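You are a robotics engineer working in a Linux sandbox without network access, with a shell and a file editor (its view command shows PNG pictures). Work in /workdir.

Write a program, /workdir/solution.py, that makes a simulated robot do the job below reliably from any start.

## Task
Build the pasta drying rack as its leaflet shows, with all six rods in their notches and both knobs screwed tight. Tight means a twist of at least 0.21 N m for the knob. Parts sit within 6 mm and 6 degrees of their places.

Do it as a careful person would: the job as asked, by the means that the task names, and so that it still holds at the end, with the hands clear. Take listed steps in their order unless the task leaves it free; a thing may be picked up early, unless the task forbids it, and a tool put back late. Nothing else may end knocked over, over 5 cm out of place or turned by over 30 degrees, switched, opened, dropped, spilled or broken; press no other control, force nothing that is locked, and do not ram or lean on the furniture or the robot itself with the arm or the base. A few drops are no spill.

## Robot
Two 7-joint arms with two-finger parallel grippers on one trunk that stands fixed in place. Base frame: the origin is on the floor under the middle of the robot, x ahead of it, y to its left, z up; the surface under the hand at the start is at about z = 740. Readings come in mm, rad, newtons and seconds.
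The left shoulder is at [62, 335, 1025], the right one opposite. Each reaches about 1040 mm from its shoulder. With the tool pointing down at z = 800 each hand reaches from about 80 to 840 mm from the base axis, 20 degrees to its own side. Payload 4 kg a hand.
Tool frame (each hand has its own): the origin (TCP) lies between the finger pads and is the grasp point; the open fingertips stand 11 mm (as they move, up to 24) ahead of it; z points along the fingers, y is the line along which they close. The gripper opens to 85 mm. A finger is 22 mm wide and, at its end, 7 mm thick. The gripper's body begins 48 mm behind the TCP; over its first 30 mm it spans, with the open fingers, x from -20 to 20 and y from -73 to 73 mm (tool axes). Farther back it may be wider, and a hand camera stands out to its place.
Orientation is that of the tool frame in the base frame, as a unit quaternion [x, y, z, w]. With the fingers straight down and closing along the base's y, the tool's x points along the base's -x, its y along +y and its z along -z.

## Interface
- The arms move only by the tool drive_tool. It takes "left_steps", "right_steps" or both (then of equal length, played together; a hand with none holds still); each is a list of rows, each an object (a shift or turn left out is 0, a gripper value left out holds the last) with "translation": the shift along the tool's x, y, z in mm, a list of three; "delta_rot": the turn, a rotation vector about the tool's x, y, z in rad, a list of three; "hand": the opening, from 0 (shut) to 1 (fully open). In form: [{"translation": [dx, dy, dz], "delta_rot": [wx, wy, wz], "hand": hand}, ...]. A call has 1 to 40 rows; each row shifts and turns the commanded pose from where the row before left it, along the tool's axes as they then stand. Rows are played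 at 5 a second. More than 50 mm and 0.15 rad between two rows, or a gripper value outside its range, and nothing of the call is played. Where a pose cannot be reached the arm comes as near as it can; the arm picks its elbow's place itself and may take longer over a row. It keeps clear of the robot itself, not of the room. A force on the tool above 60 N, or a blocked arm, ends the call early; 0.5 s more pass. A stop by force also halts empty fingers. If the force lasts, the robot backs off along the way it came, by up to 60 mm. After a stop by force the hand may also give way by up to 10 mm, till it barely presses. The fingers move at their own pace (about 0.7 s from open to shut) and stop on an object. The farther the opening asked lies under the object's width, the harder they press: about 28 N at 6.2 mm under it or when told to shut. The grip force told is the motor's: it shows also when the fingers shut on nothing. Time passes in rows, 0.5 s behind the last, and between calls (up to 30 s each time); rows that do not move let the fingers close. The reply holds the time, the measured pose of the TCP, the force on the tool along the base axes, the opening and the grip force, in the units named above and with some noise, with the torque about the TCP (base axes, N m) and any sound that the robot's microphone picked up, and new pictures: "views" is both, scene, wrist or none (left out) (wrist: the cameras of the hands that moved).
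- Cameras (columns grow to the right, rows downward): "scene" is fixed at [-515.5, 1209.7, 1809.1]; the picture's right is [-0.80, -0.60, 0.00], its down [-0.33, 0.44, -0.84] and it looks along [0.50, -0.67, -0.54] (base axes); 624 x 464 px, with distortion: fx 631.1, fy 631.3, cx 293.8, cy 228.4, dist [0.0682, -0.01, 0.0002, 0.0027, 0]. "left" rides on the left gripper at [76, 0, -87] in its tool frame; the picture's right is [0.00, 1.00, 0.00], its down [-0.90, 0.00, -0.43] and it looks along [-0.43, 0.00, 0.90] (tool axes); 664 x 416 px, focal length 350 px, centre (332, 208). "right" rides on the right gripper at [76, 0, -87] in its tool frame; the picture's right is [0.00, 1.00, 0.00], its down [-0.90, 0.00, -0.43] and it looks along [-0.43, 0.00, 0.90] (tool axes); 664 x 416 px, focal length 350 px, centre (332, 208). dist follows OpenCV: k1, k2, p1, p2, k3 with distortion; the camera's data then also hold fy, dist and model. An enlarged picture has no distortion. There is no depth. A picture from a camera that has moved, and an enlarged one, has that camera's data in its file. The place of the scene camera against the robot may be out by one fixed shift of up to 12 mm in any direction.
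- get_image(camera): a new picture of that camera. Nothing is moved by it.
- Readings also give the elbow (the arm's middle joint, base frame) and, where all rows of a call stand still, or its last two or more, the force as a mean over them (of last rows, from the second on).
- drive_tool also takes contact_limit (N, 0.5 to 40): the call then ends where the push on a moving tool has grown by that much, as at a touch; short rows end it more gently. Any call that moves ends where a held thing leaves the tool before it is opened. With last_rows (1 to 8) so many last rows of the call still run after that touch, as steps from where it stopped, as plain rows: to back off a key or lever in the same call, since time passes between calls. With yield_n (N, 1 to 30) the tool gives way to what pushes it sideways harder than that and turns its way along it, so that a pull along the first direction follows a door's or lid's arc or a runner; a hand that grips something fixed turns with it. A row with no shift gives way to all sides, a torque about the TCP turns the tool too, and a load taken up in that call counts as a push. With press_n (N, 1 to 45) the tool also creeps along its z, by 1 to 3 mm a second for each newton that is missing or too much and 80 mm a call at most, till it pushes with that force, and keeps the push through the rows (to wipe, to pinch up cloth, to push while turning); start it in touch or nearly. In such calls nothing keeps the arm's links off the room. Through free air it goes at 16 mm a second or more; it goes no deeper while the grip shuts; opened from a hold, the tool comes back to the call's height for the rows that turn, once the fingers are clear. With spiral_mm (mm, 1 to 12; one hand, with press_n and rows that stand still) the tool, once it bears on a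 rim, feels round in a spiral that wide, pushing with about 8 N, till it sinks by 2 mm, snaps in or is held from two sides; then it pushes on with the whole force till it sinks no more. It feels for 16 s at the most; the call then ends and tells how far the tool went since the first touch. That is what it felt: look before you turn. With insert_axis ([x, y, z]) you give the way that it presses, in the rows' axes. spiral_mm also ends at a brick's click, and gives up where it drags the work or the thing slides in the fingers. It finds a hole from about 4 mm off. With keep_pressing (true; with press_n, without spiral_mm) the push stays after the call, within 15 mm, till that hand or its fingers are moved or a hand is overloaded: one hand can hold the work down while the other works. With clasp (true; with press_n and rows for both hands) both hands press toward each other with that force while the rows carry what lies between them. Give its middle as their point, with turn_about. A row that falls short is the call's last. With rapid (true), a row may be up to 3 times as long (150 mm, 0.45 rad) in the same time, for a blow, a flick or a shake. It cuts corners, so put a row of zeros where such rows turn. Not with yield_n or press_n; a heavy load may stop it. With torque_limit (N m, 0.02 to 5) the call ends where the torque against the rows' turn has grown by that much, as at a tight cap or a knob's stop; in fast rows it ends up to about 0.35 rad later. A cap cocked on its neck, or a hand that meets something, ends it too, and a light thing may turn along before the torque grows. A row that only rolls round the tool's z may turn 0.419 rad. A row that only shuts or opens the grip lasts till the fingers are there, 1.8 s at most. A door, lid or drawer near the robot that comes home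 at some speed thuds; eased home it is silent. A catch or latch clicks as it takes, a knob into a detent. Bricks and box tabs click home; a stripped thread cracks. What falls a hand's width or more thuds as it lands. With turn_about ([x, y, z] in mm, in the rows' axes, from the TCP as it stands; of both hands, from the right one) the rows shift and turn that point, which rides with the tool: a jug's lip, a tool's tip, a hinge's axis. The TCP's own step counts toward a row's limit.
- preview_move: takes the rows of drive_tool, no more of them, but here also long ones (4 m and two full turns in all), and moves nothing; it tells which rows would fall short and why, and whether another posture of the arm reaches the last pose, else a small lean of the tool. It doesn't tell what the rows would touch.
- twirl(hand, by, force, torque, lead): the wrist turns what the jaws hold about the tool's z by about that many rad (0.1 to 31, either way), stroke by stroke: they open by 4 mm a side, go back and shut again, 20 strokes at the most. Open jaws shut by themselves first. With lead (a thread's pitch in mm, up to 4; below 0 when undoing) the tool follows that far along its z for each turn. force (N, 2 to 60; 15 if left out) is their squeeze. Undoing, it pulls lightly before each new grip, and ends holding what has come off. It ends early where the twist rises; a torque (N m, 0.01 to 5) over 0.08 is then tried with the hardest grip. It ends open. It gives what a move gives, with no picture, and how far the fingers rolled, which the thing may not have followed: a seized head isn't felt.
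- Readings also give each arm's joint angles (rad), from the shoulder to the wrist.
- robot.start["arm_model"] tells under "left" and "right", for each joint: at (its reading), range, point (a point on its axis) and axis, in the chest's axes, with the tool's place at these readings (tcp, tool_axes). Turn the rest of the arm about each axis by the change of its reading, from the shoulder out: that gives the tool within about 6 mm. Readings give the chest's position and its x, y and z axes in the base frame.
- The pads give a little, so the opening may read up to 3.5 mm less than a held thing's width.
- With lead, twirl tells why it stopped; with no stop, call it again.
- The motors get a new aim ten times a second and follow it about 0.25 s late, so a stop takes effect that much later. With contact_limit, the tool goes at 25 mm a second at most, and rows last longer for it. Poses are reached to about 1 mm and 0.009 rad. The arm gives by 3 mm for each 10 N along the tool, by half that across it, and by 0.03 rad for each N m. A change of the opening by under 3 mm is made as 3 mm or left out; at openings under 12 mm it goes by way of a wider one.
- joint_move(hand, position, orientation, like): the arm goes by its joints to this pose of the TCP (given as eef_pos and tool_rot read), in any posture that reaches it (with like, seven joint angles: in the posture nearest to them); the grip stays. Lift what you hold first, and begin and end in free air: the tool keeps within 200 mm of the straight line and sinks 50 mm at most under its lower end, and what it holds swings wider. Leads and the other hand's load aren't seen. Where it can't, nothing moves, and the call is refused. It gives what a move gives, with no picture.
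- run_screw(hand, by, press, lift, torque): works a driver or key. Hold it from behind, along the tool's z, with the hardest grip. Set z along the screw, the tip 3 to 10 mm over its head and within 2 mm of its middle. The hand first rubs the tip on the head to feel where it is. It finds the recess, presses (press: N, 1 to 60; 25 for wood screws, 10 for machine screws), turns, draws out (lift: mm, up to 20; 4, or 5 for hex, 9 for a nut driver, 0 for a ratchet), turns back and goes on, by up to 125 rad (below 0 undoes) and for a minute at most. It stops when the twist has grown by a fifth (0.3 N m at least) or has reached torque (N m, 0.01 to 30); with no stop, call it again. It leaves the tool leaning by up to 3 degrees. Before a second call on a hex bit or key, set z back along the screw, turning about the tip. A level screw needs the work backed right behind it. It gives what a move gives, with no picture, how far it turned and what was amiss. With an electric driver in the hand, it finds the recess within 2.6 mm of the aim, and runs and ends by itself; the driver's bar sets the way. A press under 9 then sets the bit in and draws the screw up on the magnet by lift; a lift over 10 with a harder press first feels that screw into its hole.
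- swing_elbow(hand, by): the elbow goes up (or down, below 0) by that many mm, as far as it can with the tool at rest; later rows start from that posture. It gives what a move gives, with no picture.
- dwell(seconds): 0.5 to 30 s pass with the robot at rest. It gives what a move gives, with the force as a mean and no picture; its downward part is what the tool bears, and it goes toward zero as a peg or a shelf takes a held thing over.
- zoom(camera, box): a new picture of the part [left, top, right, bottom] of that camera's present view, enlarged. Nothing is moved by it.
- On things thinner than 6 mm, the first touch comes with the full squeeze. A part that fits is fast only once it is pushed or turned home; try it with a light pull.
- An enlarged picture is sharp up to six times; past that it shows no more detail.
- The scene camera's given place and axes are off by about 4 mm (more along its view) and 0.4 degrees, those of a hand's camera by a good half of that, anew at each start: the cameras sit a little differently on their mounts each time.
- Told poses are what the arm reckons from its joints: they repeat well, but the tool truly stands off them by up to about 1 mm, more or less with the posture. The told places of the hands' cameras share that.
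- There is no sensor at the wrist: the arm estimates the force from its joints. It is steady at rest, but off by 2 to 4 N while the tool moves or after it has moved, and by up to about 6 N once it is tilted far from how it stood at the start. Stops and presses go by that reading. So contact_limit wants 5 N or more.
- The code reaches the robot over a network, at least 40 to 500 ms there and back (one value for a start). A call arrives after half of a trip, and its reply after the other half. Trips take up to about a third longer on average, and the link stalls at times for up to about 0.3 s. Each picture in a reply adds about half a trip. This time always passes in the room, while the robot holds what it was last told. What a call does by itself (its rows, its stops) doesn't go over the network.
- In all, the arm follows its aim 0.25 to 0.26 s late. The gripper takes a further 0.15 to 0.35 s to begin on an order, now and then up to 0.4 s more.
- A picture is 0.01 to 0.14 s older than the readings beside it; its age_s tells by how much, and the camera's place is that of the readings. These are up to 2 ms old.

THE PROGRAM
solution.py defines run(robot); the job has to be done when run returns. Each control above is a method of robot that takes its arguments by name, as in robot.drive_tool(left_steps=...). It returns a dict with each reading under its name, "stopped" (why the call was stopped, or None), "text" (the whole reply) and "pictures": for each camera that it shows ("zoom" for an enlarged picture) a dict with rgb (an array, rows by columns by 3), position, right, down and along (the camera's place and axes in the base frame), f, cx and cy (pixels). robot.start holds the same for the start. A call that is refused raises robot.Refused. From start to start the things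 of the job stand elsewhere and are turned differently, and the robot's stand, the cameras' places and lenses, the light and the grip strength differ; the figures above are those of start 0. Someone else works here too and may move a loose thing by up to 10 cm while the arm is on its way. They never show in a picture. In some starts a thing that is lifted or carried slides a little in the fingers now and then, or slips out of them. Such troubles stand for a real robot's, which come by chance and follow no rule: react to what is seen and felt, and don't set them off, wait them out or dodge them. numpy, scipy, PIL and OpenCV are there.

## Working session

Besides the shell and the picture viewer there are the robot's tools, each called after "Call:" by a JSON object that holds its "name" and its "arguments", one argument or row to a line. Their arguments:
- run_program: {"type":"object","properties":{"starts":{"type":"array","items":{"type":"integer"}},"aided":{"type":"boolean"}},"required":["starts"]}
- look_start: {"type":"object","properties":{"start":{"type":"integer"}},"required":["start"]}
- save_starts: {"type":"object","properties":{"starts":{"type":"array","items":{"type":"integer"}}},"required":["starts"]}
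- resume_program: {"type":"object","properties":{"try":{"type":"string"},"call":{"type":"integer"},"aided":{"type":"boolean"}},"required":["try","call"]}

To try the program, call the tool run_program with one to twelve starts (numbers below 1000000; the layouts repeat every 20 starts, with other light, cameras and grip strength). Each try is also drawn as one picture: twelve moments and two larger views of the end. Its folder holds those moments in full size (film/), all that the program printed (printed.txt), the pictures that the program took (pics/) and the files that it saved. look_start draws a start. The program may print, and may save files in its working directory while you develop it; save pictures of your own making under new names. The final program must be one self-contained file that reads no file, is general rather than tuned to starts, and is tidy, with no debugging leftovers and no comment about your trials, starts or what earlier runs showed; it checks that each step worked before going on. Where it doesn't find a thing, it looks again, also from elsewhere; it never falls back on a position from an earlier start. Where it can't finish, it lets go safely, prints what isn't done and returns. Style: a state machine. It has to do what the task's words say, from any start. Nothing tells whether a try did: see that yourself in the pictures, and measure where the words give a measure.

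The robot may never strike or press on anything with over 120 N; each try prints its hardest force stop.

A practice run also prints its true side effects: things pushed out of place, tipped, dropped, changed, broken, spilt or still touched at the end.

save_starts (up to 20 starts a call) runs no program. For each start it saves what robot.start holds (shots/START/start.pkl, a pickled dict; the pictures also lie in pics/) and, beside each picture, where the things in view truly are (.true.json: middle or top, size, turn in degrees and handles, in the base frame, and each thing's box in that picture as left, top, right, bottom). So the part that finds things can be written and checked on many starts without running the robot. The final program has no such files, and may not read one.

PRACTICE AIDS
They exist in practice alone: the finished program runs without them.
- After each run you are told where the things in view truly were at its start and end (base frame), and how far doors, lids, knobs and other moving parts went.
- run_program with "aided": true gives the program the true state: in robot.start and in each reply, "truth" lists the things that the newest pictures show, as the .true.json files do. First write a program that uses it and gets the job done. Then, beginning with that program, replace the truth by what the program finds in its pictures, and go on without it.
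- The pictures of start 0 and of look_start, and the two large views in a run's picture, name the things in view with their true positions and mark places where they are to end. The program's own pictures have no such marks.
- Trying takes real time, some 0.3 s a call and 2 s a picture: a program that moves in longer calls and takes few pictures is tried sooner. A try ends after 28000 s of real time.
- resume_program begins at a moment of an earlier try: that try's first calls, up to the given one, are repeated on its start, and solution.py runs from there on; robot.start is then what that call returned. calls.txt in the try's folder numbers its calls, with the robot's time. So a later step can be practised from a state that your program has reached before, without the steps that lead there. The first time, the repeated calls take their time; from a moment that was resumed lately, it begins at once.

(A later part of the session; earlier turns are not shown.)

```bash
cd /workdir; ls dev runs | head -120; wc -l dev/p*_*.py
```

```text
dev:
build.sh
collect.py
data.py
dbg.py
devhooks.py
exp1.py
geo.py
jobhooks.py
lay.py
lg.sh
lib0.py
m1.png
m2.png
mock.py
mont.py
ov.py
p1_geometry.py
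p2_vision.py
p3_arm.py
p4_parts.py
p5_plan.py
p6_find.py
p7_job.py
patch.py
pre.py
rep.py
resume.sh
sv.py
t1.py
t10.py
t11.py
t12.py
t13.py
t14.py
t15.py
t16.py
t17.py
t18.py
t19.py
t2.py
t20.py
t21.py
t22.py
t23.py
t24.py
t25.py
t26.py
t27.py
t28.py
t29.py
t3.py
t30.py
t31.py
t32.py
t33.py
t34.py
t35.py
t36.py
t37.py
t38.py
t39.py
t4.py
t40.py
t41.py
t42.py
t5.py
t6.py
t7.py
t8.py
t9.py
world.py
x1.py
x2.py

runs:
002_start8
003_start1
004_start1
005_start7
006_start7
007_start4
007_start7
008_start7
009_start15
010_start15
011_start15
012_start15
013_start15
014_start15
015_start20
015_start21
015_start23
015_start24
016_start22
016_start25
016_start26
016_start27
016_start28
016_start29
016_start30
016_start31
016_start32
016_start33
016_start34
016_start36
017_start40
017_start41
017_start42
017_start43
017_start44
017_start45
017_start46
017_start47
018_start40
018_start41
018_start42
018_start43
018_start44
018_start45
   301 dev/p1_geometry.py
   187 dev/p2_vision.py
   280 dev/p3_arm.py
   174 dev/p4_parts.py
   438 dev/p5_plan.py
   435 dev/p6_find.py
   484 dev/p7_job.py
  2299 total
```

```bash
cd /workdir; cat dev/p5_plan.py
```

```text
# ----------------------------------------------------------------------------
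# The workplace: what stands where, ways through it, and choosing grasps
# ----------------------------------------------------------------------------

LIFT = 70.0
TRAVEL_MARGIN = 30.0
NEAREST_WALL = -455.0
COVERED = 20.0
SHOVE = 16.0
UNSLID = (3.5, 4.0)
REST = {"left": (-0.5, -0.2, 0.0, 1.2, 0.0, 1.2), "right": (0.0, -0.2, 0.0, 1.2, 0.0, 1.2)}


def first_of(options):
    """The first of the options that is not None, if there is one."""
    return next((option for option in options if option is not None), None)


def room_shape(wall):
    """The robot's own mast with its head, the side wall, and the far wall with its shelf."""
    shape = Shape("room").solid((-300, -25, 0), (-30, 25, 2000)).solid((-300, -50, 1440), (30, 50, 2000))
    shape.solid((-300, -1200, 0), (1500, wall, 2000))
    return shape.solid((980, -900, 0), (1500, 1500, 2000)).solid((800, -900, 1200), (1500, 1500, 2000))


UNSEEN = Shape("anything not yet seen").solid((NEAREST_TABLE, -550, 0), (1200, 800, 810))
UNSEEN.solid((620, -550, 0), (1200, 800, 1010))
PEDESTAL_RADIUS = 75.0


@dataclass
class Access:
    """A way for a hand to hold a part at some pose; the empty hand comes and goes by the offset door."""
    hand: Hand
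    grasp: Grasp
    pose: np.ndarray
    door: np.ndarray
    joints: np.ndarray
    cost: float


@dataclass
class Plan:
    """One carry of a part: into a slot or, without one, to a place where it can be gripped anew."""
    part: Part
    pick: Access
    put: Access
    slot: Slot

    def cost(self):
        return self.pick.cost + self.put.cost


class Workplace:
    """What is known of the things on the table, and moves that keep clear of them."""

    def __init__(self, robot):
        self.robot = robot
        self.hands = [Hand(robot, "left"), Hand(robot, "right")]
        elbow, _, tool = self.hands[1].arm.forward(self.hands[1].joints)
        self.room = room_shape(min(NEAREST_WALL, elbow[1] - 45, tool[1, 3] - 60))
        self.base, self.leaflet = None, None
        self.loose, self.trays = [], []
        self.slots = rack_slots()

    @property
    def built(self):
        return [slot.part for slot in self.slots if slot.part]

    def bodies(self, without=None):
        """The base and the parts that are in no hand, as (shape, pose)."""
        base = [] if self.base is None else [(BASE, self.base)]
        return base + [part.body for part in self.loose + self.built if part is not without]

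    def screens(self, without=None):
        """What may hide a part from a camera."""
        return self.bodies(without) + [(LEAFLET, self.leaflet)]

    def open_slots(self):
        """The slots of the first step that is not done."""
        steps = [slot.step for slot in self.slots if not slot.done]
        return [slot for slot in self.slots if not slot.done and slot.step == steps[0]]

    def supports(self, slot):
        """The parts that a slot's part is to sit on, the one that shows best first."""
        filled = {(each.kind, each.end): each.part for each in self.slots}
        if slot.kind is RODS:
            return [filled[ARMS, 0], filled[ARMS, 1]]
        kinds = {POSTS: (), ARMS: (POSTS,), KEEPERS: (ARMS, POSTS), KNOBS: (KEEPERS, POSTS)}[slot.kind]
        return [filled[kind, slot.end] for kind in kinds]

    def bears(self, slot):
        """Does another part sit on this slot's part?"""
        return any(other.part and (slot.part in self.supports(other) or (slot.kind, other.kind) == (RODS, KEEPERS))
                   for other in self.slots)

    def holds_up(self, part):
        """Does the part reach down to the table or to another thing, so that it can be resting there?"""
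        balls = placed(part.pose, part_balls(part.kind.shape))
        return min((balls[:, 2] - balls[:, 3]).min() - TRAY_Z, Clutter(self.bodies()).gaps(balls).min()) < 20

    def seat(self, slot, like=LEVEL):
        """Where the slot's part is to sit on its supports as they stand: the twin pose nearest to like."""
        pose, parts = self.base @ slot.pose, self.supports(slot)
        if slot.kind is RODS:
            y = slot.pose[1, 3]
            near, far = apply(parts[0].pose, (-5, y, 5)), apply(parts[1].pose, (-5, -y, 5))
            skew = heading(far - near) - heading(pose[:3, 2])
            pose = shift(*(near + far) / 2) @ turn("z", skew) @ frame(pose[:3, :3])
        elif parts:
            pose[:3, 3] = apply(parts[-1].pose, (0, 0, 97)) + (slot.pose[2, 3] - 173) * UP
        return nearest_twin(pose, slot.kind.twins, like)

    def misfit(self, slot, part):
        """How far a part is from the slot's seat, in mm and degrees; a rod or knob may be turned about its axis."""
        seat = self.seat(slot, part.pose)
        mm, degrees = gap(seat, part.pose)
        if part.kind is RODS:  # With both ends down in line, the notches' back walls have placed it lengthwise.
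            mm = norm(apply(inv(seat) @ part.pose, RODS.nose)[:, :2].ravel()) / np.sqrt(2)
        return mm, angle(seat[:3, 2], part.pose[:3, 2]) if part.kind in (RODS, KNOBS) else degrees

    def move_rack(self, change):
        self.base = change @ self.base
        for part in self.built:
            part.pose = change @ part.pose

    def settle(self, kinds=KINDS):
        """Take the rack's parts of these kinds to sit squarely in their seats; a knob keeps its turn and height."""
        for slot in self.slots:
            if slot.part and slot.kind in kinds:
                seat = self.seat(slot, slot.part.pose)
                slot.part.pose = shift(*(seat - slot.part.pose)[:2, 3]) @ slot.part.pose if slot.kind is KNOBS else seat

    def clutter(self, without=None):
        fixed = [(tray.fence, tray.pose) for tray in self.trays] + [(self.room, LEVEL)]
        fixed.append((UNSEEN, LEVEL) if self.leaflet is None else (LEAFLET, self.leaflet))
        return Clutter(self.bodies(without) + fixed)

    def pedestal_gaps(self, balls):
        offsets = [balls[..., :3] - hand.arm.shoulder for hand in self.hands]
        distances = [np.hypot(norm(each[..., :2]), np.maximum(each[..., 2], 0)) for each in offsets]
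        return np.minimum(*distances) - PEDESTAL_RADIUS - balls[..., 3]

    def other(self, hand):
        return self.hands[hand is self.hands[0]]

    def idle_gaps(self, hand, balls):
        """The gaps between these balls and the other arm, where it stands at rest."""
        other = self.other(hand)
        elbow, wrist, tool = other.arm.forward(np.r_[REST[other.side], 0.0])
        idle = np.vstack([link_balls(other.arm.shoulder, elbow, wrist), link_balls(wrist, wrist, tool[:3, 3])[6:]])
        return (norm(balls[..., None, :3] - idle[:, :3]) - idle[:, 3]).min(-1) - balls[..., 3] - 20

    def gaps(self, hand, postures):
        """The least gap between the arm, with what it holds, and anything else, in each posture."""
        own = hand_balls(round(hand.width))
        if hand.load:
            swings = [turn("y", swing) @ hand.load.pose for swing in ((0,) if hand.load.sure else (0, 45, 90, -45))]
            own = np.vstack([own, *(placed(pose, part_balls(hand.load.kind.shape)) for pose in swings)])
        balls = []
        for joints in postures:
            elbow, wrist, tool = hand.arm.forward(joints)
            balls.append(np.vstack([placed(tool, own), link_balls(hand.arm.shoulder, elbow, wrist)]))
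        balls = np.array(balls)
        heights = balls[..., 2] - balls[..., 3] - TRAY_Z
        least = np.min([self.clutter().gaps(balls), heights, self.idle_gaps(hand, balls)], (0, 2))
        return np.minimum(least, self.pedestal_gaps(balls[:, :len(own)]).min(1) + TRAVEL_MARGIN / 2)

    def posture(self, hand, tool):
        """The easiest clear posture for a pose in free air, and its cost; None if there is none."""
        joints, _, strain = hand.arm.solve(tool)
        strain = strain + 0.25 * np.abs(joints - hand.joints).max(1)
        order = [k for k in np.argsort(strain)[:8] if np.isfinite(strain[k])]
        for k, room in zip(order, self.gaps(hand, joints[order]) if order else ()):
            if room > TRAVEL_MARGIN:
                return joints[k], strain[k]
        return None

    def within_reach(self, hand, tool, margin=8.0):
        """Can the tool go straight to this nearby pose?"""
        joints, _, strain = hand.arm.solve(tool)
        change = np.where(np.isfinite(strain), np.abs(joints - hand.joints).max(1), np.inf)
        if change.min() > 0.9:
            return False
        return self.gaps(hand, np.linspace(hand.joints, joints[np.argmin(change)], 5)[1:]).min() > margin

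    def detours(self, hand, joints):
        """Postures near this one that stand higher or farther back."""
        tool = hand.arm.forward(joints)[2]
        found = []
        for pose in ([shift(z=rise) @ tool for rise in (60, 130, 210, 300)]
                     + [shift(z=rise) @ tool @ shift(z=-130) for rise in (0, 130)]):
            options, _, strain = hand.arm.solve(pose)
            change = np.abs(options - joints).max(1)
            for k in {np.argmin(change + share * strain) for share in (0.1, 1.0)}:
                if np.isfinite(strain[k]) and change[k] < 1.8:
                    found.append(options[k])
        found += [joints - (0, back, 0, out, 0, 0, 0)
                  for back, out in ((0.3, 0), (0.6, 0), (0, 0.6), (0.3, 0.8), (0.6, 0.4)) if joints[3] - out > 0.2]
        return [joints] + [each for each in found if hand.arm.is_regular(each)]

    def route(self, hand, goal):
        """The shortest chain of postures to the goal whose straight joint paths keep clear."""
        start = hand.joints
        outs, ins = self.detours(hand, start), self.detours(hand, goal)
        ends = self.gaps(hand, [start, goal]) - 3
        checked = {}

        def slack(a, b):
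            """The margin that a leg keeps, apart from what it cannot keep near the route's ends."""
            if (id(a), id(b)) not in checked:
                path = np.linspace(a, b, int(np.abs(b - a).max() / 0.05) + 2)
                gaps = self.gaps(hand, path)
                near_ends = [end + 50 * np.abs(path - joints).max(1) for end, joints in zip(ends, (start, goal))]
                excused = gaps >= np.minimum(*near_ends)
                checked[id(a), id(b)] = gaps[~excused].min(initial=np.inf)
            return checked[id(a), id(b)]

        tall = [np.r_[REST[hand.side], end[6]] for end in (start, goal)]
        chains = [[start] + [a] * (a is not start) + between + [b] * (b is not goal) + [goal]
                  for a in outs for b in ins for between in ([], tall)]
        chains.sort(key=lambda chain: (np.abs(np.diff(chain, axis=0)).max(1) + 0.3).sum())
        margins = TRAVEL_MARGIN * np.array((1.7, 1, 0.5) if hand.load else (1, 0.5, 0.2))
        for margin, chain in itertools.product(margins, chains):
            if all(slack(a, b) >= margin for a, b in zip(chain, chain[1:])):
                return chain
        raise Blocked(f"no clear way for the {hand.side} arm")

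    def travel(self, hand, tool, like):
        """Take the tool through free air to a pose, in about this posture, after the other arm has made room."""
        options, _, strain = hand.arm.solve(tool)
        if not np.isfinite(strain).any():
            raise Blocked(f"a pose is out of the {hand.side} arm's reach")
        self.park(self.other(hand))
        self.follow(hand, tool, options[np.argmin(np.where(np.isfinite(strain), norm(options - like), np.inf))])

    def visit(self, hand, vantages):
        """Go, with open fingers, to the first of these vantages to which there is a way; was there one?"""
        for _, tool, joints in vantages[:5]:
            with contextlib.suppress(Blocked):
                self.travel(hand, tool, joints)
                hand.grip(85)
                return True
        return False

    def follow(self, hand, tool, joints):
        for station in self.route(hand, joints)[1:-1]:
            hand.stride(station)
        hand.stride(joints, tool)

    def park(self, hand):
        """Stand an idle arm up tall, out of the other's way."""
        joints = np.r_[REST[hand.side], np.clip(hand.joints[6], -1.6, 1.6)]
        if np.abs(hand.joints - joints)[[1, 3, 5]].max() > 0.2:
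            self.follow(hand, hand.arm.forward(joints)[2], joints)

    def vantages(self, hand, target, reach, yaws=range(0, 360, 30), leans=(0,), bearings=(0,)):
        """The reachable ones of these poses to look at the target from, easiest first: (cost, tool, joints)."""
        options = []
        for yaw, lean, bearing in itertools.product(yaws, leans, bearings):
            tool = hand.viewpoint(target, reach, yaw, lean, bearing)
            if found := self.posture(hand, tool):
                options.append((found[1], tool, found[0]))
        return sorted(options, key=lambda option: option[0])

    def access(self, hand, grasp, shape, pose, rise, clutter, leeway=0.0):
        """Can the hand hold a part at this pose, stand higher by rise with it, and come and go without it?"""
        tool = pose @ grasp.tool
        if tool[2, 2] > -0.3 or abs(tool[2, 1]) > 0.6:
            return None
        joints, elbows, strain = hand.arm.solve(tool)
        if not np.isfinite(strain).any():
            return None
        heights = apply(pose, shape.corners)[:, 2]
        doors = [LIFT * UP]
        if heights.max() > tool[2, 3] + 40:
            doors = [25 * UP - 45 * unit(tool[:3, 2] * (1, 1, 0)), (heights.max() + 45 - tool[2, 3]) * UP]
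        own = hand_balls(grasp.opening)
        fingers = own[:, 3] < 8
        floor = self.ground(apply(tool, own[:, :3]), 4.0) + np.where(fingers, 0.3, 5.0) - leeway
        for door in doors:
            tools = [tool, shift(z=rise) @ tool, shift(*door) @ tool]
            solutions = [(joints, elbows, strain)] + [hand.arm.solve(each) for each in tools[1:]]
            worst = np.max([np.where(np.abs(each[0] - joints).max(1) < 1, each[2], np.inf) for each in solutions], 0)
            if not np.isfinite(worst).any():
                continue
            balls = np.array([placed(each, own) for each in tools])
            room = clutter.gaps(balls) - np.where(fingers, 0.5, 5.0) + leeway
            if min(room.min(), (balls[..., 2] - balls[..., 3] - floor).min(), self.pedestal_gaps(balls).min()) < 0:
                continue
            tightness = 2.0 / (1 + room[:, fingers].min()) + 10.0 / (5 + room[:, ~fingers].min())
            for k in np.argsort(worst)[:4]:
                links = np.array([link_balls(hand.arm.shoulder, solution[1][k], apply(each, -hand.arm.wrist * UP))
                                  for solution, each in zip(solutions, tools)])
                free = min(clutter.gaps(links).min() - 20, self.idle_gaps(hand, np.hstack([links, balls])).min())
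                if np.isfinite(worst[k]) and free > -leeway:
                    return Access(hand, grasp, pose, door, joints[k], worst[k] + tightness + grasp.cost / 2)
        return None

    def accesses(self, kind, poses, rise, pairs, clutter):
        """The best access to any of the poses for each of the pairs (hand, grasp) that has one."""
        found = {}
        for pair, pose in itertools.product(pairs, poses):
            access = self.access(*pair, kind.shape, pose, rise, clutter)
            if access and (pair not in found or access.cost < found[pair].cost):
                found[pair] = access
        return found

    def as_held(self, access, pose, rise):
        """The access for the part as it now sits in the hand; None if it has slid so that there is none."""
        hand, shape = access.hand, access.hand.load.kind.shape
        grasp = replace(access.grasp, tool=inv(hand.load.pose))
        if within(gap(grasp.tool, access.grasp.tool), UNSLID):
            return access
        return None if shape is KNOB else self.access(hand, grasp, shape, pose, rise, self.clutter())

    def seat_accesses(self, slot, pairs, clutter):
        poses = [self.seat(slot) @ twin for twin in slot.kind.twins]
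        return self.accesses(slot.kind, poses, slot.kind.hover, [pair for pair in pairs if pair[1].seats], clutter)

    def pick_accesses(self, part, instead_of=None):
        pairs = [pair for pair in itertools.product(self.hands, part.kind.grasps) if pair not in part.failed]
        clutter = self.clutter(instead_of or part)
        found = self.accesses(part.kind, [part.pose], LIFT, pairs, clutter)
        if clutter.gaps(placed(shift(z=15) @ part.pose, part_balls(part.kind.shape))).min() < -5:
            for access in found.values():
                access.cost += COVERED
        return found

    def direct_plan(self, parts, slots):
        """The cheapest way to take one of the parts to one of the slots in a single grip."""
        plans = []
        picks = {part: self.pick_accesses(part) for part in parts}
        pairs = list(dict.fromkeys(pair for found in picks.values() for pair in found))
        for slot in slots:
            seats = self.seat_accesses(slot, pairs, self.clutter(parts[0] if len(parts) == 1 else None))
            plans += [Plan(part, found[pair], seats[pair], slot)
                      for part, found in picks.items() for pair in found if pair in seats]
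        return min(plans, key=Plan.cost, default=None)

    def on_rack(self, part):
        return part.pose[2, 3] > self.base[2, 3] + 20

    def carry_plan(self, parts, slots):
        """The next carry that brings one of the parts nearer to one of the slots; what lies on the rack goes first."""
        for group in filter(None, (list(filter(self.on_rack, parts)), parts)):
            if plan := self.direct_plan(group, slots) or first_of(self.regrasp_plan(part, slots) for part in group):
                return plan
        return None

    def shove_plan(self, parts):
        """A short drag under shut fingers for the uppermost of the parts that lie too near something to be gripped."""
        hemmed = [part for part in parts if not self.on_rack(part) and not self.pick_accesses(part)]
        return first_of(self.freeing_drag(part) for part in sorted(hemmed, key=lambda part: -part.pose[2, 3]))

    def freeing_drag(self, part):
        """The drag toward the nearest place where the part could be gripped, and not toward the table's edge."""
        kind, clutter, own = part.kind, self.clutter(part), inv(part.pose)
        yaw = heading(part.pose[:3, :3] @ kind.shape.axis)
        top = apply(own, (*part.pose[:2, 3], part.corners[:, 2].max() + 2))
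        for distance in (10, 20, 35):
            plans = []
            for bearing in yaw + np.arange(0, 360, 45 if kind is KNOBS else 90):
                way = turn("z", bearing)[:3, 0]
                if (part.corners + SHOVE * way)[:, 0].min() < min(part.corners[:, 0].min() - 3, NEAREST_TABLE + 110):
                    continue
                if not self.pick_accesses(Part(kind, shift(*distance * way) @ part.pose), part):
                    continue
                across = own[:3, :3] @ np.cross(way, UP)
                presses = [pinch(top, -own[:3, 2], flip * across, 0.0, cost=0.0, play=0.0) for flip in (1, -1)]
                starts = self.accesses(kind, [part.pose], LIFT, itertools.product(self.hands, presses), clutter)
                ends = self.accesses(kind, [shift(*SHOVE * way) @ part.pose], LIFT, starts, clutter)
                plans += [Plan(part, starts[pair], end, None) for pair, end in ends.items()]
            if plans:
                return min(plans, key=Plan.cost)
        return None

    def tightening_plan(self, slot):
        """A grip on a knob that sits on its stud."""
        pairs = [(hand, grasp) for hand in self.hands for grasp in KNOBS.grasps if grasp.seats]
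        found = self.accesses(KNOBS, [slot.part.pose], LIFT, pairs, self.clutter(slot.part)).values()
        return min((Plan(slot.part, each, each, slot) for each in found), key=Plan.cost, default=None)

    def ground(self, points, margin=0.0):
        """The height of the top under the points."""
        heights = np.full(len(points), TABLE_Z)
        for tray in self.trays:
            heights[tray.covers(points, margin)] = TRAY_Z
        return heights

    def free_rests(self, part):
        """Poses in which the part could be laid down, at a few free and level places that lie well apart."""
        clutter, balls = self.clutter(part), part_balls(part.kind.shape)
        grid = np.array([(x, y, TRAY_Z + 10, 0) for x in range(330, 600, 20) for y in range(-100, 620, 20)], float)
        rim = np.array([(x, y, 0) for x, y in circle(16, 4)])
        front = max((tray.pose[0, 3] - BOARD.extent[0] for tray in self.trays), default=330) + 20
        poses, spots = [], []
        for spot in grid[np.argsort(norm(grid[:, :2] - (440, 300)) / 5 - np.minimum(clutter.gaps(grid), 70))]:
            if len(spots) == 7 or any(norm(spot - taken) < 70 for taken in spots):
                continue
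            count = len(poses)
            for yaw, rest in itertools.product(range(0, 360, 30), part.kind.rests):
                pose = shift(*spot[:2], self.ground(spot[None, :3])[0]) @ turn("z", yaw) @ rest
                body = placed(pose, balls)
                under = (body[:, None, :3] + rim).reshape(-1, 3)
                if np.ptp(self.ground(under)) == 0 and under[:, 0].min() > front and clutter.gaps(body).min() > 14:
                    poses.append(pose)
            if len(poses) > count:
                spots.append(spot)
        return poses

    def regrasp_plan(self, part, slots):
        """The first leg of the shortest chain of picking up and laying down that ends in one of the slots."""
        kind, clutter, rests = part.kind, self.clutter(part), self.free_rests(part)
        pairs = list(itertools.product(self.hands, kind.grasps))
        picks = self.pick_accesses(part)
        first_legs = [self.accesses(kind, [pose], LIFT, picks, clutter) for pose in rests]
        to_go = {}
        for slot in slots:
            for pair, access in self.seat_accesses(slot, pairs, clutter).items():
                to_go[pair] = min(to_go.get(pair, np.inf), access.cost)
        for _ in range(3):
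            plans, farther = [], dict(to_go)
            onward = [min((to_go[pair] + access.cost for pair, access
                           in self.accesses(kind, [pose], LIFT, to_go, clutter).items()), default=np.inf)
                      for pose in rests]
            for cost, legs in zip(onward, first_legs):
                plans += [(cost + picks[pair].cost + leg.cost + leg.pose[2, 3] / 25, Plan(part, picks[pair], leg, None))
                          for pair, leg in legs.items() if np.isfinite(cost)]
            if plans:
                return min(plans, key=lambda plan: plan[0])[1]
            for cost, pose in zip(onward, rests):
                for pair, access in self.accesses(kind, [pose], LIFT, pairs * int(np.isfinite(cost)), clutter).items():
                    farther[pair] = min(farther.get(pair, np.inf), cost + access.cost)
            to_go = farther
        return None
```

```bash
cd /workdir; cat dev/p7_job.py
```

```text
# ----------------------------------------------------------------------------
# The job
# ----------------------------------------------------------------------------

TOUCH = 8.0
THREAD_PITCH = 1.0
TIGHT = 0.30
SEATED = (4.5, 4.0)
ON_STUD = (10.0, 12.0)
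ON_RIM = 33.5
ONE_END_IN = 7.5
SCREWED_DOWN = 3.0
HEADROOM = 45.0
LEEWAY = 1.2
PATIENCE = 7
PECKS = [(0, 0), (1, 0), (-1, 0), (0, 1), (0, -1), (2, 0), (-2, 0), *rectangle(2.2, 2.2)]


def between_pads(fit, width):
    """Can fingers at this opening be holding a shape that is so fitted in the tool's frame?"""
    pads = lattice((-9, 0, 9), (0,), fingertip(width) - np.arange(3, 40, 6), 0)
    return Clutter([(fit.shape, fit.pose)]).gaps(np.array(pads)).min() < 1


class State(enum.Enum):
    SURVEY = enum.auto()
    CHOOSE = enum.auto()
    APPROACH = enum.auto()
    PICK = enum.auto()
    SHOVE = enum.auto()
    LAY_DOWN = enum.auto()
    ALIGN = enum.auto()
    INSERT = enum.auto()
    SCREW = enum.auto()
    CHECK = enum.auto()
    REVIEW = enum.auto()
    RECOVER = enum.auto()
    FINISH = enum.auto()
    END = enum.auto()


class Job:
    """The state machine that builds the rack. Each state is a method that gives the next state."""

    def __init__(self, robot):
        self.robot = robot
        self.place = Workplace(robot)
        self.finder = Finder(self.place)
        self.plan = None
        self.way_out = None
        self.stale = False
        self.reviewed = False
        self.progress, self.troubles, self.carries, self.alignments = 0, 0, 0, 0

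    def run(self, state=State.SURVEY):
        while state is not State.END:
            try:
                state = getattr(self, state.name.lower())()
            except Exception as trouble:
                print(f"{state.name}: {trouble}")
                self.troubles += 1
                if state is State.FINISH:
                    state = State.END
                else:
                    state = State.RECOVER if self.troubles < PATIENCE + 2 else State.FINISH
        self.report()

    def report(self):
        left = Counter(slot.kind.name for slot in self.place.slots if not slot.done)
        if left:
            print("Not done:", ", ".join(f"{name} ({count})" for name, count in left.items()))
        else:
            print("The rack is built and both knobs are tight.")

    # Looking

    def loose_parts(self, kind):
        """The loose parts of a kind, after a close look at those that were not seen well."""
        loose = self.place.loose
        for part in [part for part in loose if part.kind is kind and not part.sure]:
            if not self.finder.inspect(part):
                loose.remove(part)
        return [part for part in loose if part.kind is kind]

    def look_twice(self, hand, part):
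        """Pictures of a part from here and from a little to the side, where the hand then stays."""
        views = [hand.look(part.corners)]
        for side in (65, -65, 35, -35):
            aside = shift(z=15) @ hand.tool @ shift(40 if part.kind is RODS else 0, side)
            if self.place.within_reach(hand, aside):
                hand.drive(aside)
                return views + [hand.look(part.corners)]
        return views

    def find_load(self, hand, view, far=True):
        """The held part's pose in the hand, or None. The pads fix it across; along them it may slide and swing."""
        load, views = hand.load, [view.in_tool_frame()]
        shape, across = load.kind.shape, np.abs(load.pose[1, :3]) > 0.8
        screens = [(body, inv(view.tool) @ pose) for body, pose in self.place.bodies()]

        def deviation(slack):
            if shape is KNOB:
                return spread(0.6 + slack / 3, (1 + slack, 1 + slack, 4 + slack))
            return spread(np.where(across, 0.7, slack + shape.axis), np.where(across, slack, 0.5))

        best = unmoved = Fit(views, shape, load.pose, deviation(0.4), screens)
        if shape is ROD and unmoved.support > SURE:  # Only its width shows, which tells nothing finer.
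            return unmoved.pose
        for slack in (3.0, 12.0):
            fit = Fit(views, shape, load.pose, deviation(slack), screens)
            if fit.support > best.support + (0.15 if shape is ROD else 0.08) and between_pads(fit, hand.width):
                # Light on a post's rounded edges can make it look nearer or farther, but moves neither of its ends.
                if shape is not POST or unmoved.support < SURE or fit.difference(unmoved.pose) > 1.5:
                    best = fit
        if far and unmoved.support < SURE and shape is not KNOB:
            guesses = [turn("y", swing) @ load.pose @ shift(*slide * shape.axis)
                       for swing in range(-45, 46, 15) for slide in range(-90, 91, 15)]
            fit = best_fit(views, shape, guesses, deviation(6.0), screens)
            end_on = abs(unit(views[0].camera[:3, 3]) @ fit.pose[:3, :3] @ shape.axis) > 0.93
            if fit.support > SURE and fit.gain() > 1.25 * best.gain() and between_pads(fit, hand.width) and not end_on:
                best = fit
        return best.pose if best.support > SEEN else None

    def measure_load(self, hand, view):
        """Bring the held part's pose in the hand up to date; gives how far it has moved, in mm and degrees."""
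        before, pose = hand.load.pose, self.find_load(hand, view)
        hand.load.sure = pose is not None
        if pose is None:
            raise Trouble(f"the {hand.load.kind.name} can't be made out in the hand")
        hand.load.pose = pose
        return gap(before, pose)

    def measure_height(self, hand, seat):
        """How high the held part's nose still stands over the seat."""
        load, pose = hand.load, self.find_load(hand, hand.look(), far=False)
        load.pose = load.pose if pose is None else pose
        return apply(hand.tool @ load.pose, load.kind.nose)[:, 2].max() - apply(seat, load.kind.nose)[:, 2].max()

    def measure_supports(self, slot, views, mm):
        """Bring the rack's model into line with what these views show of a slot's supports."""
        place, parts = self.place, self.place.supports(slot)
        if not parts:
            fit = Fit(views, BASE, on_table(place.base), spread((mm, mm, 0.6), (0.1, 0.1, mm / 3)), place.bodies()[1:])
            if fit.length < IN_SIGHT:
                return False
            if fit.support < SEEN:
                raise Lost("the base is not where it was")
            place.move_rack(fit.pose @ inv(place.base))
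        found = False
        for part in parts:
            main = part.kind is parts[0].kind
            deviation = spread((mm, mm, 0.7), (0.3, 0.3, 0.8)) if main else spread((1, 1, 0.4), (0.2, 0.2, 0.8))
            fit = Fit(views, part.kind.shape, part.pose, deviation, place.bodies(part))
            if main and fit.length > (3 if found else 1) * IN_SIGHT and fit.support < LIKELY:
                raise Lost(f"a {part.kind.name} of the rack is not where it was")
            if fit.support < LIKELY or (main and fit.length < IN_SIGHT):
                continue
            if main and not found:
                top = apply(inv(part.pose), (place.base @ slot.pose)[:3, 3]) * (part.kind is POSTS)
                place.move_rack(shift(*(apply(fit.pose, top) - apply(part.pose, top))))
            part.pose, found = fit.pose, True
        return found or not parts

    # States

    def survey(self):
        """Look over the whole table."""
        if self.troubles >= PATIENCE:
            return State.FINISH
        self.finder.survey()
        self.stale = False
        return State.CHOOSE

    def choose(self):
        """Settle on the next part, its slot, the hand and the grip."""
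        place = self.place
        if self.stale:
            return State.SURVEY
        done = sum(slot.done for slot in place.slots)
        if done > self.progress:
            self.progress, self.troubles, self.carries = done, 0, 0
        slots = place.open_slots()
        self.carries += 1
        if not slots or self.carries > 3 * PATIENCE:
            return State.FINISH
        kind = slots[0].kind
        if kind is KEEPERS and len(slots) == 2 and not self.reviewed:
            return State.REVIEW

        place.settle([RODS])
        parts, empty = self.loose_parts(kind), [slot for slot in place.slots if slot.kind is kind and not slot.part]
        for part, slot in itertools.product(parts, empty):
            part.normalise()
            if within(place.misfit(slot, part), ON_STUD if kind is KNOBS else SEATED):
                place.loose.remove(part)
                slot.part = part
                return State.CHOOSE
        free = [slot for slot in slots if not slot.part]
        tightening = first_of(place.tightening_plan(slot) for slot in slots if slot.part)
        self.plan = tightening or place.carry_plan(parts, free)
        if not self.plan:
            for part in parts:
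                part.failed, part.sure = (), False
            parts = self.loose_parts(kind)
            self.plan = place.carry_plan(parts, free) or place.shove_plan(parts)
        if not self.plan:
            raise Trouble(f"no {kind.name} is in sight that can be gripped and brought to its place")
        return State.APPROACH

    def approach(self):
        """Go to the part and see whether it and its neighbours still lie so that the grip will do."""
        place, part, pick = self.place, self.plan.part, self.plan.pick
        hand, kind = pick.hand, part.kind
        hand.grip(pick.grasp.opening)
        try:
            place.travel(hand, shift(*pick.door) @ part.pose @ pick.grasp.tool, pick.joints)
        except Blocked:
            part.failed += ((hand, pick.grasp),)
            return State.CHOOSE
        views = self.look_twice(hand, part)
        fit = refit(views, part, place.screens(part))
        if fit.support < SEEN:
            raise Lost(f"the {kind.name} is not where it was")
        part.pose = nearest_twin(fit.pose, kind.twins, part.pose)
        part.normalise()
        for other in place.loose:
            if other.sure and other is not part and gap(other.pose, part.pose)[0] < 80:
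                fit = confirm(views, other, place.screens(other))
                if fit.merit() > SURE:
                    other.pose = fit.pose
        if not within(gap(part.pose, pick.pose), (25, 15)):
            return State.CHOOSE
        access = place.access(hand, pick.grasp, kind.shape, part.pose, LIFT, place.clutter(part), LEEWAY)
        if not access:
            part.failed += ((hand, pick.grasp),)
            return State.CHOOSE
        self.plan.pick = access
        return State.PICK if pick.grasp.width else State.SHOVE

    def pick(self):
        """Come down on the part by feel, grip it and lift it; a knob that sits on its stud stays there."""
        place, part, pick = self.place, self.plan.part, self.plan.pick
        hand, grasp = pick.hand, pick.grasp
        tool = pick.pose @ grasp.tool
        hand.drive(shift(*pick.door) @ tool)
        self.way_out = hand, hand.tool, grasp.opening
        hand.descend(shift(*pick.door * 0.4) @ tool, [(0, 0, fingertip(grasp.opening))], unit(pick.door), 0.7)
        hand.drive(tool, 5, contact_limit=TOUCH)
        hand.rest()
        if gap(hand.tool, tool)[0] > 3.5:
            part.failed += ((hand, grasp),)
            raise Lost(f"the fingers met something on their way to the {part.kind.name}")
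        hand.grip(0)
        hand.rest()
        if abs(hand.width - grasp.width) > 4:
            part.failed += ((hand, grasp),)
            raise Lost(f"the fingers missed the {part.kind.name}")
        if part in place.built:
            return State.SCREW

        place.loose.remove(part)
        hand.load, hand.load_width = Part(part.kind, inv(hand.tool) @ part.pose), hand.width
        hand.load.pose[1, 3] = 0.0
        self.way_out = hand, shift(z=LIFT) @ hand.tool, grasp.opening
        hand.nudge(LIFT * UP, 15)
        self.way_out, self.alignments = None, 0
        if not within(self.measure_load(hand, hand.look()), (15, 12)):
            raise Trouble(f"the {part.kind.name} has slid in the fingers")
        return State.ALIGN if self.plan.slot else State.LAY_DOWN

    def shove(self):
        """Press lightly on the part with shut fingers and drag it into the clear."""
        part, press, end = self.plan.part, self.plan.pick, self.plan.put
        hand, tool = press.hand, press.pose @ press.grasp.tool
        hand.drive(shift(*press.door) @ tool)
        self.way_out = hand, hand.tool, 0.0
        hand.drive(shift(z=12) @ tool)
        hand.drive(shift(z=-7) @ tool, 2, contact_limit=TOUCH - 2)
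        hand.nudge((*(end.pose - press.pose)[:2, 3], 0), 2, press_n=TOUCH - 2)
        hand.nudge(12 * UP)
        self.leave()
        part.pose = shift(*(end.pose - press.pose)[:2, 3] / (2 if part.kind is RODS else 1)) @ part.pose
        part.failed, part.sure = (), False
        return State.CHOOSE

    def lay_down(self):
        """Set the held part on its free place; by feel alone if its pose in the hand is unknown or allows no better."""
        place, put = self.place, self.plan.put
        hand, load = put.hand, put.hand.load
        tool = put.pose @ put.grasp.tool
        self.come_over(put, tool, LIFT)
        pose = self.find_load(hand, hand.look())
        load.pose = inv(put.grasp.tool) if pose is None else pose
        if pose is not None and (adapted := place.as_held(put, put.pose, LIFT)):
            put, tool = adapted, put.pose @ inv(pose)
            place.travel(hand, shift(z=LIFT) @ tool, put.joints)
            hand.drive(shift(z=LIFT if self.stale else 14) @ tool)
        else:
            self.stale = True
        self.way_out = hand, shift(z=LIFT) @ tool, put.grasp.opening
        for _ in range(3):
            hand.drive(shift(z=-4) @ tool, 3, contact_limit=TOUCH - 2)
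            if hand.tool[2, 3] < tool[2, 3] + 10:
                break
        place.loose.append(self.let_go(put))
        return State.CHOOSE

    def come_over(self, access, tool, height):
        """Carry the load to this height over a pose of the tool or, since it may slide on the way, to well above it."""
        with contextlib.suppress(Blocked):
            return self.place.travel(access.hand, shift(z=height + HEADROOM) @ tool, access.joints)
        self.place.travel(access.hand, shift(z=height) @ tool, access.joints)

    def let_go(self, access):
        """Ease off, open and leave; gives the part as it was left."""
        hand = access.hand
        hand.rest()
        if hand.force[2] > 4:
            hand.nudge(0.3 * (hand.force[2] - 2) * UP)
        part = Part(hand.load.kind, hand.tool @ hand.load.pose)
        hand.load = None
        self.way_out = hand, shift(*access.door) @ hand.tool, access.grasp.opening
        self.leave()
        return part

    def leave(self):
        """Go back into free air the way the hand came, with open fingers unless they hold a part."""
        hand, tool, opening = self.way_out
        self.way_out = None
        if not hand.load:
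            hand.grip(opening)
        hand.drive(tool, 15)

    def align(self):
        """Hold the part over its seat and measure both, from two places; begin again if the part slides meanwhile."""
        place, slot, put = self.place, self.plan.slot, self.plan.put
        hand, kind = put.hand, slot.kind
        self.alignments += 1
        seat = place.seat(slot, put.pose)
        self.come_over(put, seat @ put.grasp.tool, kind.hover)
        self.measure_load(hand, hand.look())
        put = place.as_held(put, seat, kind.hover)
        if not put or self.alignments > 3:
            raise Trouble(f"the {kind.name} has slid too far in the fingers")
        self.plan.put = put
        place.travel(hand, shift(z=kind.hover) @ seat @ inv(hand.load.pose), put.joints)
        views = []
        for x, y, up in kind.sights:
            tool = shift(z=kind.hover + up) @ seat @ inv(hand.load.pose)
            tool = shift(*(x * unit(tool[:3, 0] * (1, 1, 0)) + y * tool[:3, 1])) @ tool
            if not place.within_reach(hand, tool, 1.0):
                tool = shift(z=kind.hover) @ seat @ inv(hand.load.pose) @ shift(y=np.sign(y) * 30)
            hand.drive(tool)
            views.append(hand.look())
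            if not within(self.measure_load(hand, views[-1]), (8, 6)):
                hand.nudge(HEADROOM * UP)
                return State.ALIGN
            found = self.measure_supports(slot, views, 4.0 - len(views))
            seat = place.seat(slot, seat)
        if not found:
            raise Lost(f"the place for the {kind.name} is not in sight")
        hand.drive(shift(z=kind.hover + kind.sights[-1][2]) @ seat @ inv(hand.load.pose))
        return State.INSERT

    def insert(self):
        """Lower the part by feel; where it lands on a rim, try again a little to one side."""
        slot, put = self.plan.slot, self.plan.put
        hand, kind = put.hand, slot.kind
        seat = self.place.seat(slot, put.pose)
        home = ONE_END_IN if kind is RODS and self.alignments > 1 else kind.home
        for x, y in np.multiply(PECKS[:5] if self.alignments == 1 else PECKS, kind.play):
            tool = seat @ inv(hand.load.pose)
            self.way_out = hand, shift(z=kind.hover) @ tool, put.grasp.opening
            tool = shift(*x * np.cross(tool[:3, 1], UP) + y * tool[:3, 1]) @ tool
            hand.descend(shift(z=kind.entry + 3) @ tool, apply(hand.load.pose, kind.nose))
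            hand.drive(shift(z=kind.stop) @ tool, kind.pace, contact_limit=TOUCH)
            height = self.measure_height(hand, seat)
            if height > home and kind is POSTS:
                hand.feel_in()
                height = self.measure_height(hand, seat)
                if home < height < ON_RIM:  # On the rim it can be pushed up between the fingers, which doesn't show.
                    hand.load.pose = inv(hand.tool) @ shift(z=ON_RIM - height) @ hand.tool @ hand.load.pose
                    height = ON_RIM
            if height > home:
                hand.nudge(max(kind.entry + 3 - height, 3) * UP, 8)
            elif kind is KNOBS:
                slot.part, slot.tight, hand.load = Part(kind, hand.tool @ hand.load.pose), False, None
                return State.SCREW
            else:
                slot.part = self.let_go(put)
                return State.CHECK
        self.leave()
        if self.alignments < 2:
            return State.ALIGN
        raise Trouble(f"the {kind.name} doesn't go in")

    def screw(self):
        """Turn the knob, which the fingers hold on its stud, till the twist rises with the knob down on the keeper."""
        place, slot, put = self.place, self.plan.slot, self.plan.put
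        hand, knob = put.hand, slot.part
        seat = place.seat(slot)
        for _ in range(8):
            self.way_out = hand, shift(*put.door) @ hand.tool, KNOB_OPENING
            stopped = hand.twirl(3 * np.pi, TIGHT, THREAD_PITCH)
            fit = confirm([hand.look()], knob, place.screens(knob))
            if fit.support < LIKELY:
                place.loose.append(Part(KNOBS, knob.pose, sure=False))
                slot.part = None
                raise Lost("the knob is not on its stud")
            knob.pose = fit.pose
            if stopped and knob.pose[2, 3] - seat[2, 3] < SCREWED_DOWN:
                slot.tight = True
                self.way_out = hand, shift(*put.door) @ hand.tool, KNOB_OPENING
                self.leave()
                return State.CHECK
            hand.nudge(knob.pose[:3, 3] - (hand.tool @ inv(put.grasp.tool))[:3, 3])
            if stopped:
                hand.twirl(-2 * np.pi, TIGHT, -THREAD_PITCH)
        raise Trouble("the knob doesn't come tight")

    def check(self):
        """Does the part sit in its seat? One that was let go part of the way in may have dropped home."""
        place, slot = self.place, self.plan.slot
        hand, part = self.plan.put.hand, slot.part
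        views = self.look_twice(hand, part)
        guesses = [part]
        if not within(place.misfit(slot, part), SEATED):
            guesses.append(Part(part.kind, place.seat(slot, part.pose)))
        fit = max((confirm(views, guess, place.screens(part)) for guess in guesses), key=Fit.gain)
        if fit.support > SEEN:
            part.pose = fit.pose
            self.measure_supports(slot, views, 2.0)
            part.pose = fit.pose
            part.normalise()
        if fit.support < SEEN or not within(place.misfit(slot, part), SEATED):
            slot.part, part.sure = None, False
            place.loose.append(part)
        return State.CHOOSE

    def review(self):
        """Before the keepers shut them in: do all rods still lie in their notches?"""
        place = self.place
        slots = [slot for slot in place.slots if slot.kind is RODS]
        views = self.finder.close_views(np.vstack([slot.part.corners for slot in slots]), 330, place.screens())
        self.measure_supports(slots[0], views, 3.0)
        place.settle([RODS])
        self.reviewed = True
        for slot in slots:
            if Fit(views, ROD, slot.part.pose, spread((1, 1, 1.5), 0.4), place.screens(slot.part)).support < SEEN:
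                place.loose.append(Part(RODS, slot.part.pose, sure=False))
                slot.part = None
        return State.CHOOSE

    def recover(self):
        """Get clear of the work, lay back what the hand holds, and look at everything anew."""
        self.stale = True
        for hand in self.place.hands:
            hand.still = False
            with contextlib.suppress(Lost):
                hand.rest()
        if self.way_out:
            self.leave()
        if self.plan and self.plan.pick.hand.load:
            self.plan.put, self.plan.slot = self.plan.pick, None
            return State.LAY_DOWN
        return State.SURVEY

    def finish(self):
        """Set down what is still held, by feel, and stand both arms clear."""
        if self.way_out:
            self.leave()
        for hand in self.place.hands:
            if hand.load:
                hand.nudge((TABLE_Z - hand.tool[2, 3]) * UP, 5, contact_limit=TOUCH)
                self.let_go(self.plan.pick)
        for hand in self.place.hands:
            self.place.park(hand)
        return State.END


def run(robot):
    Job(robot).run()
```

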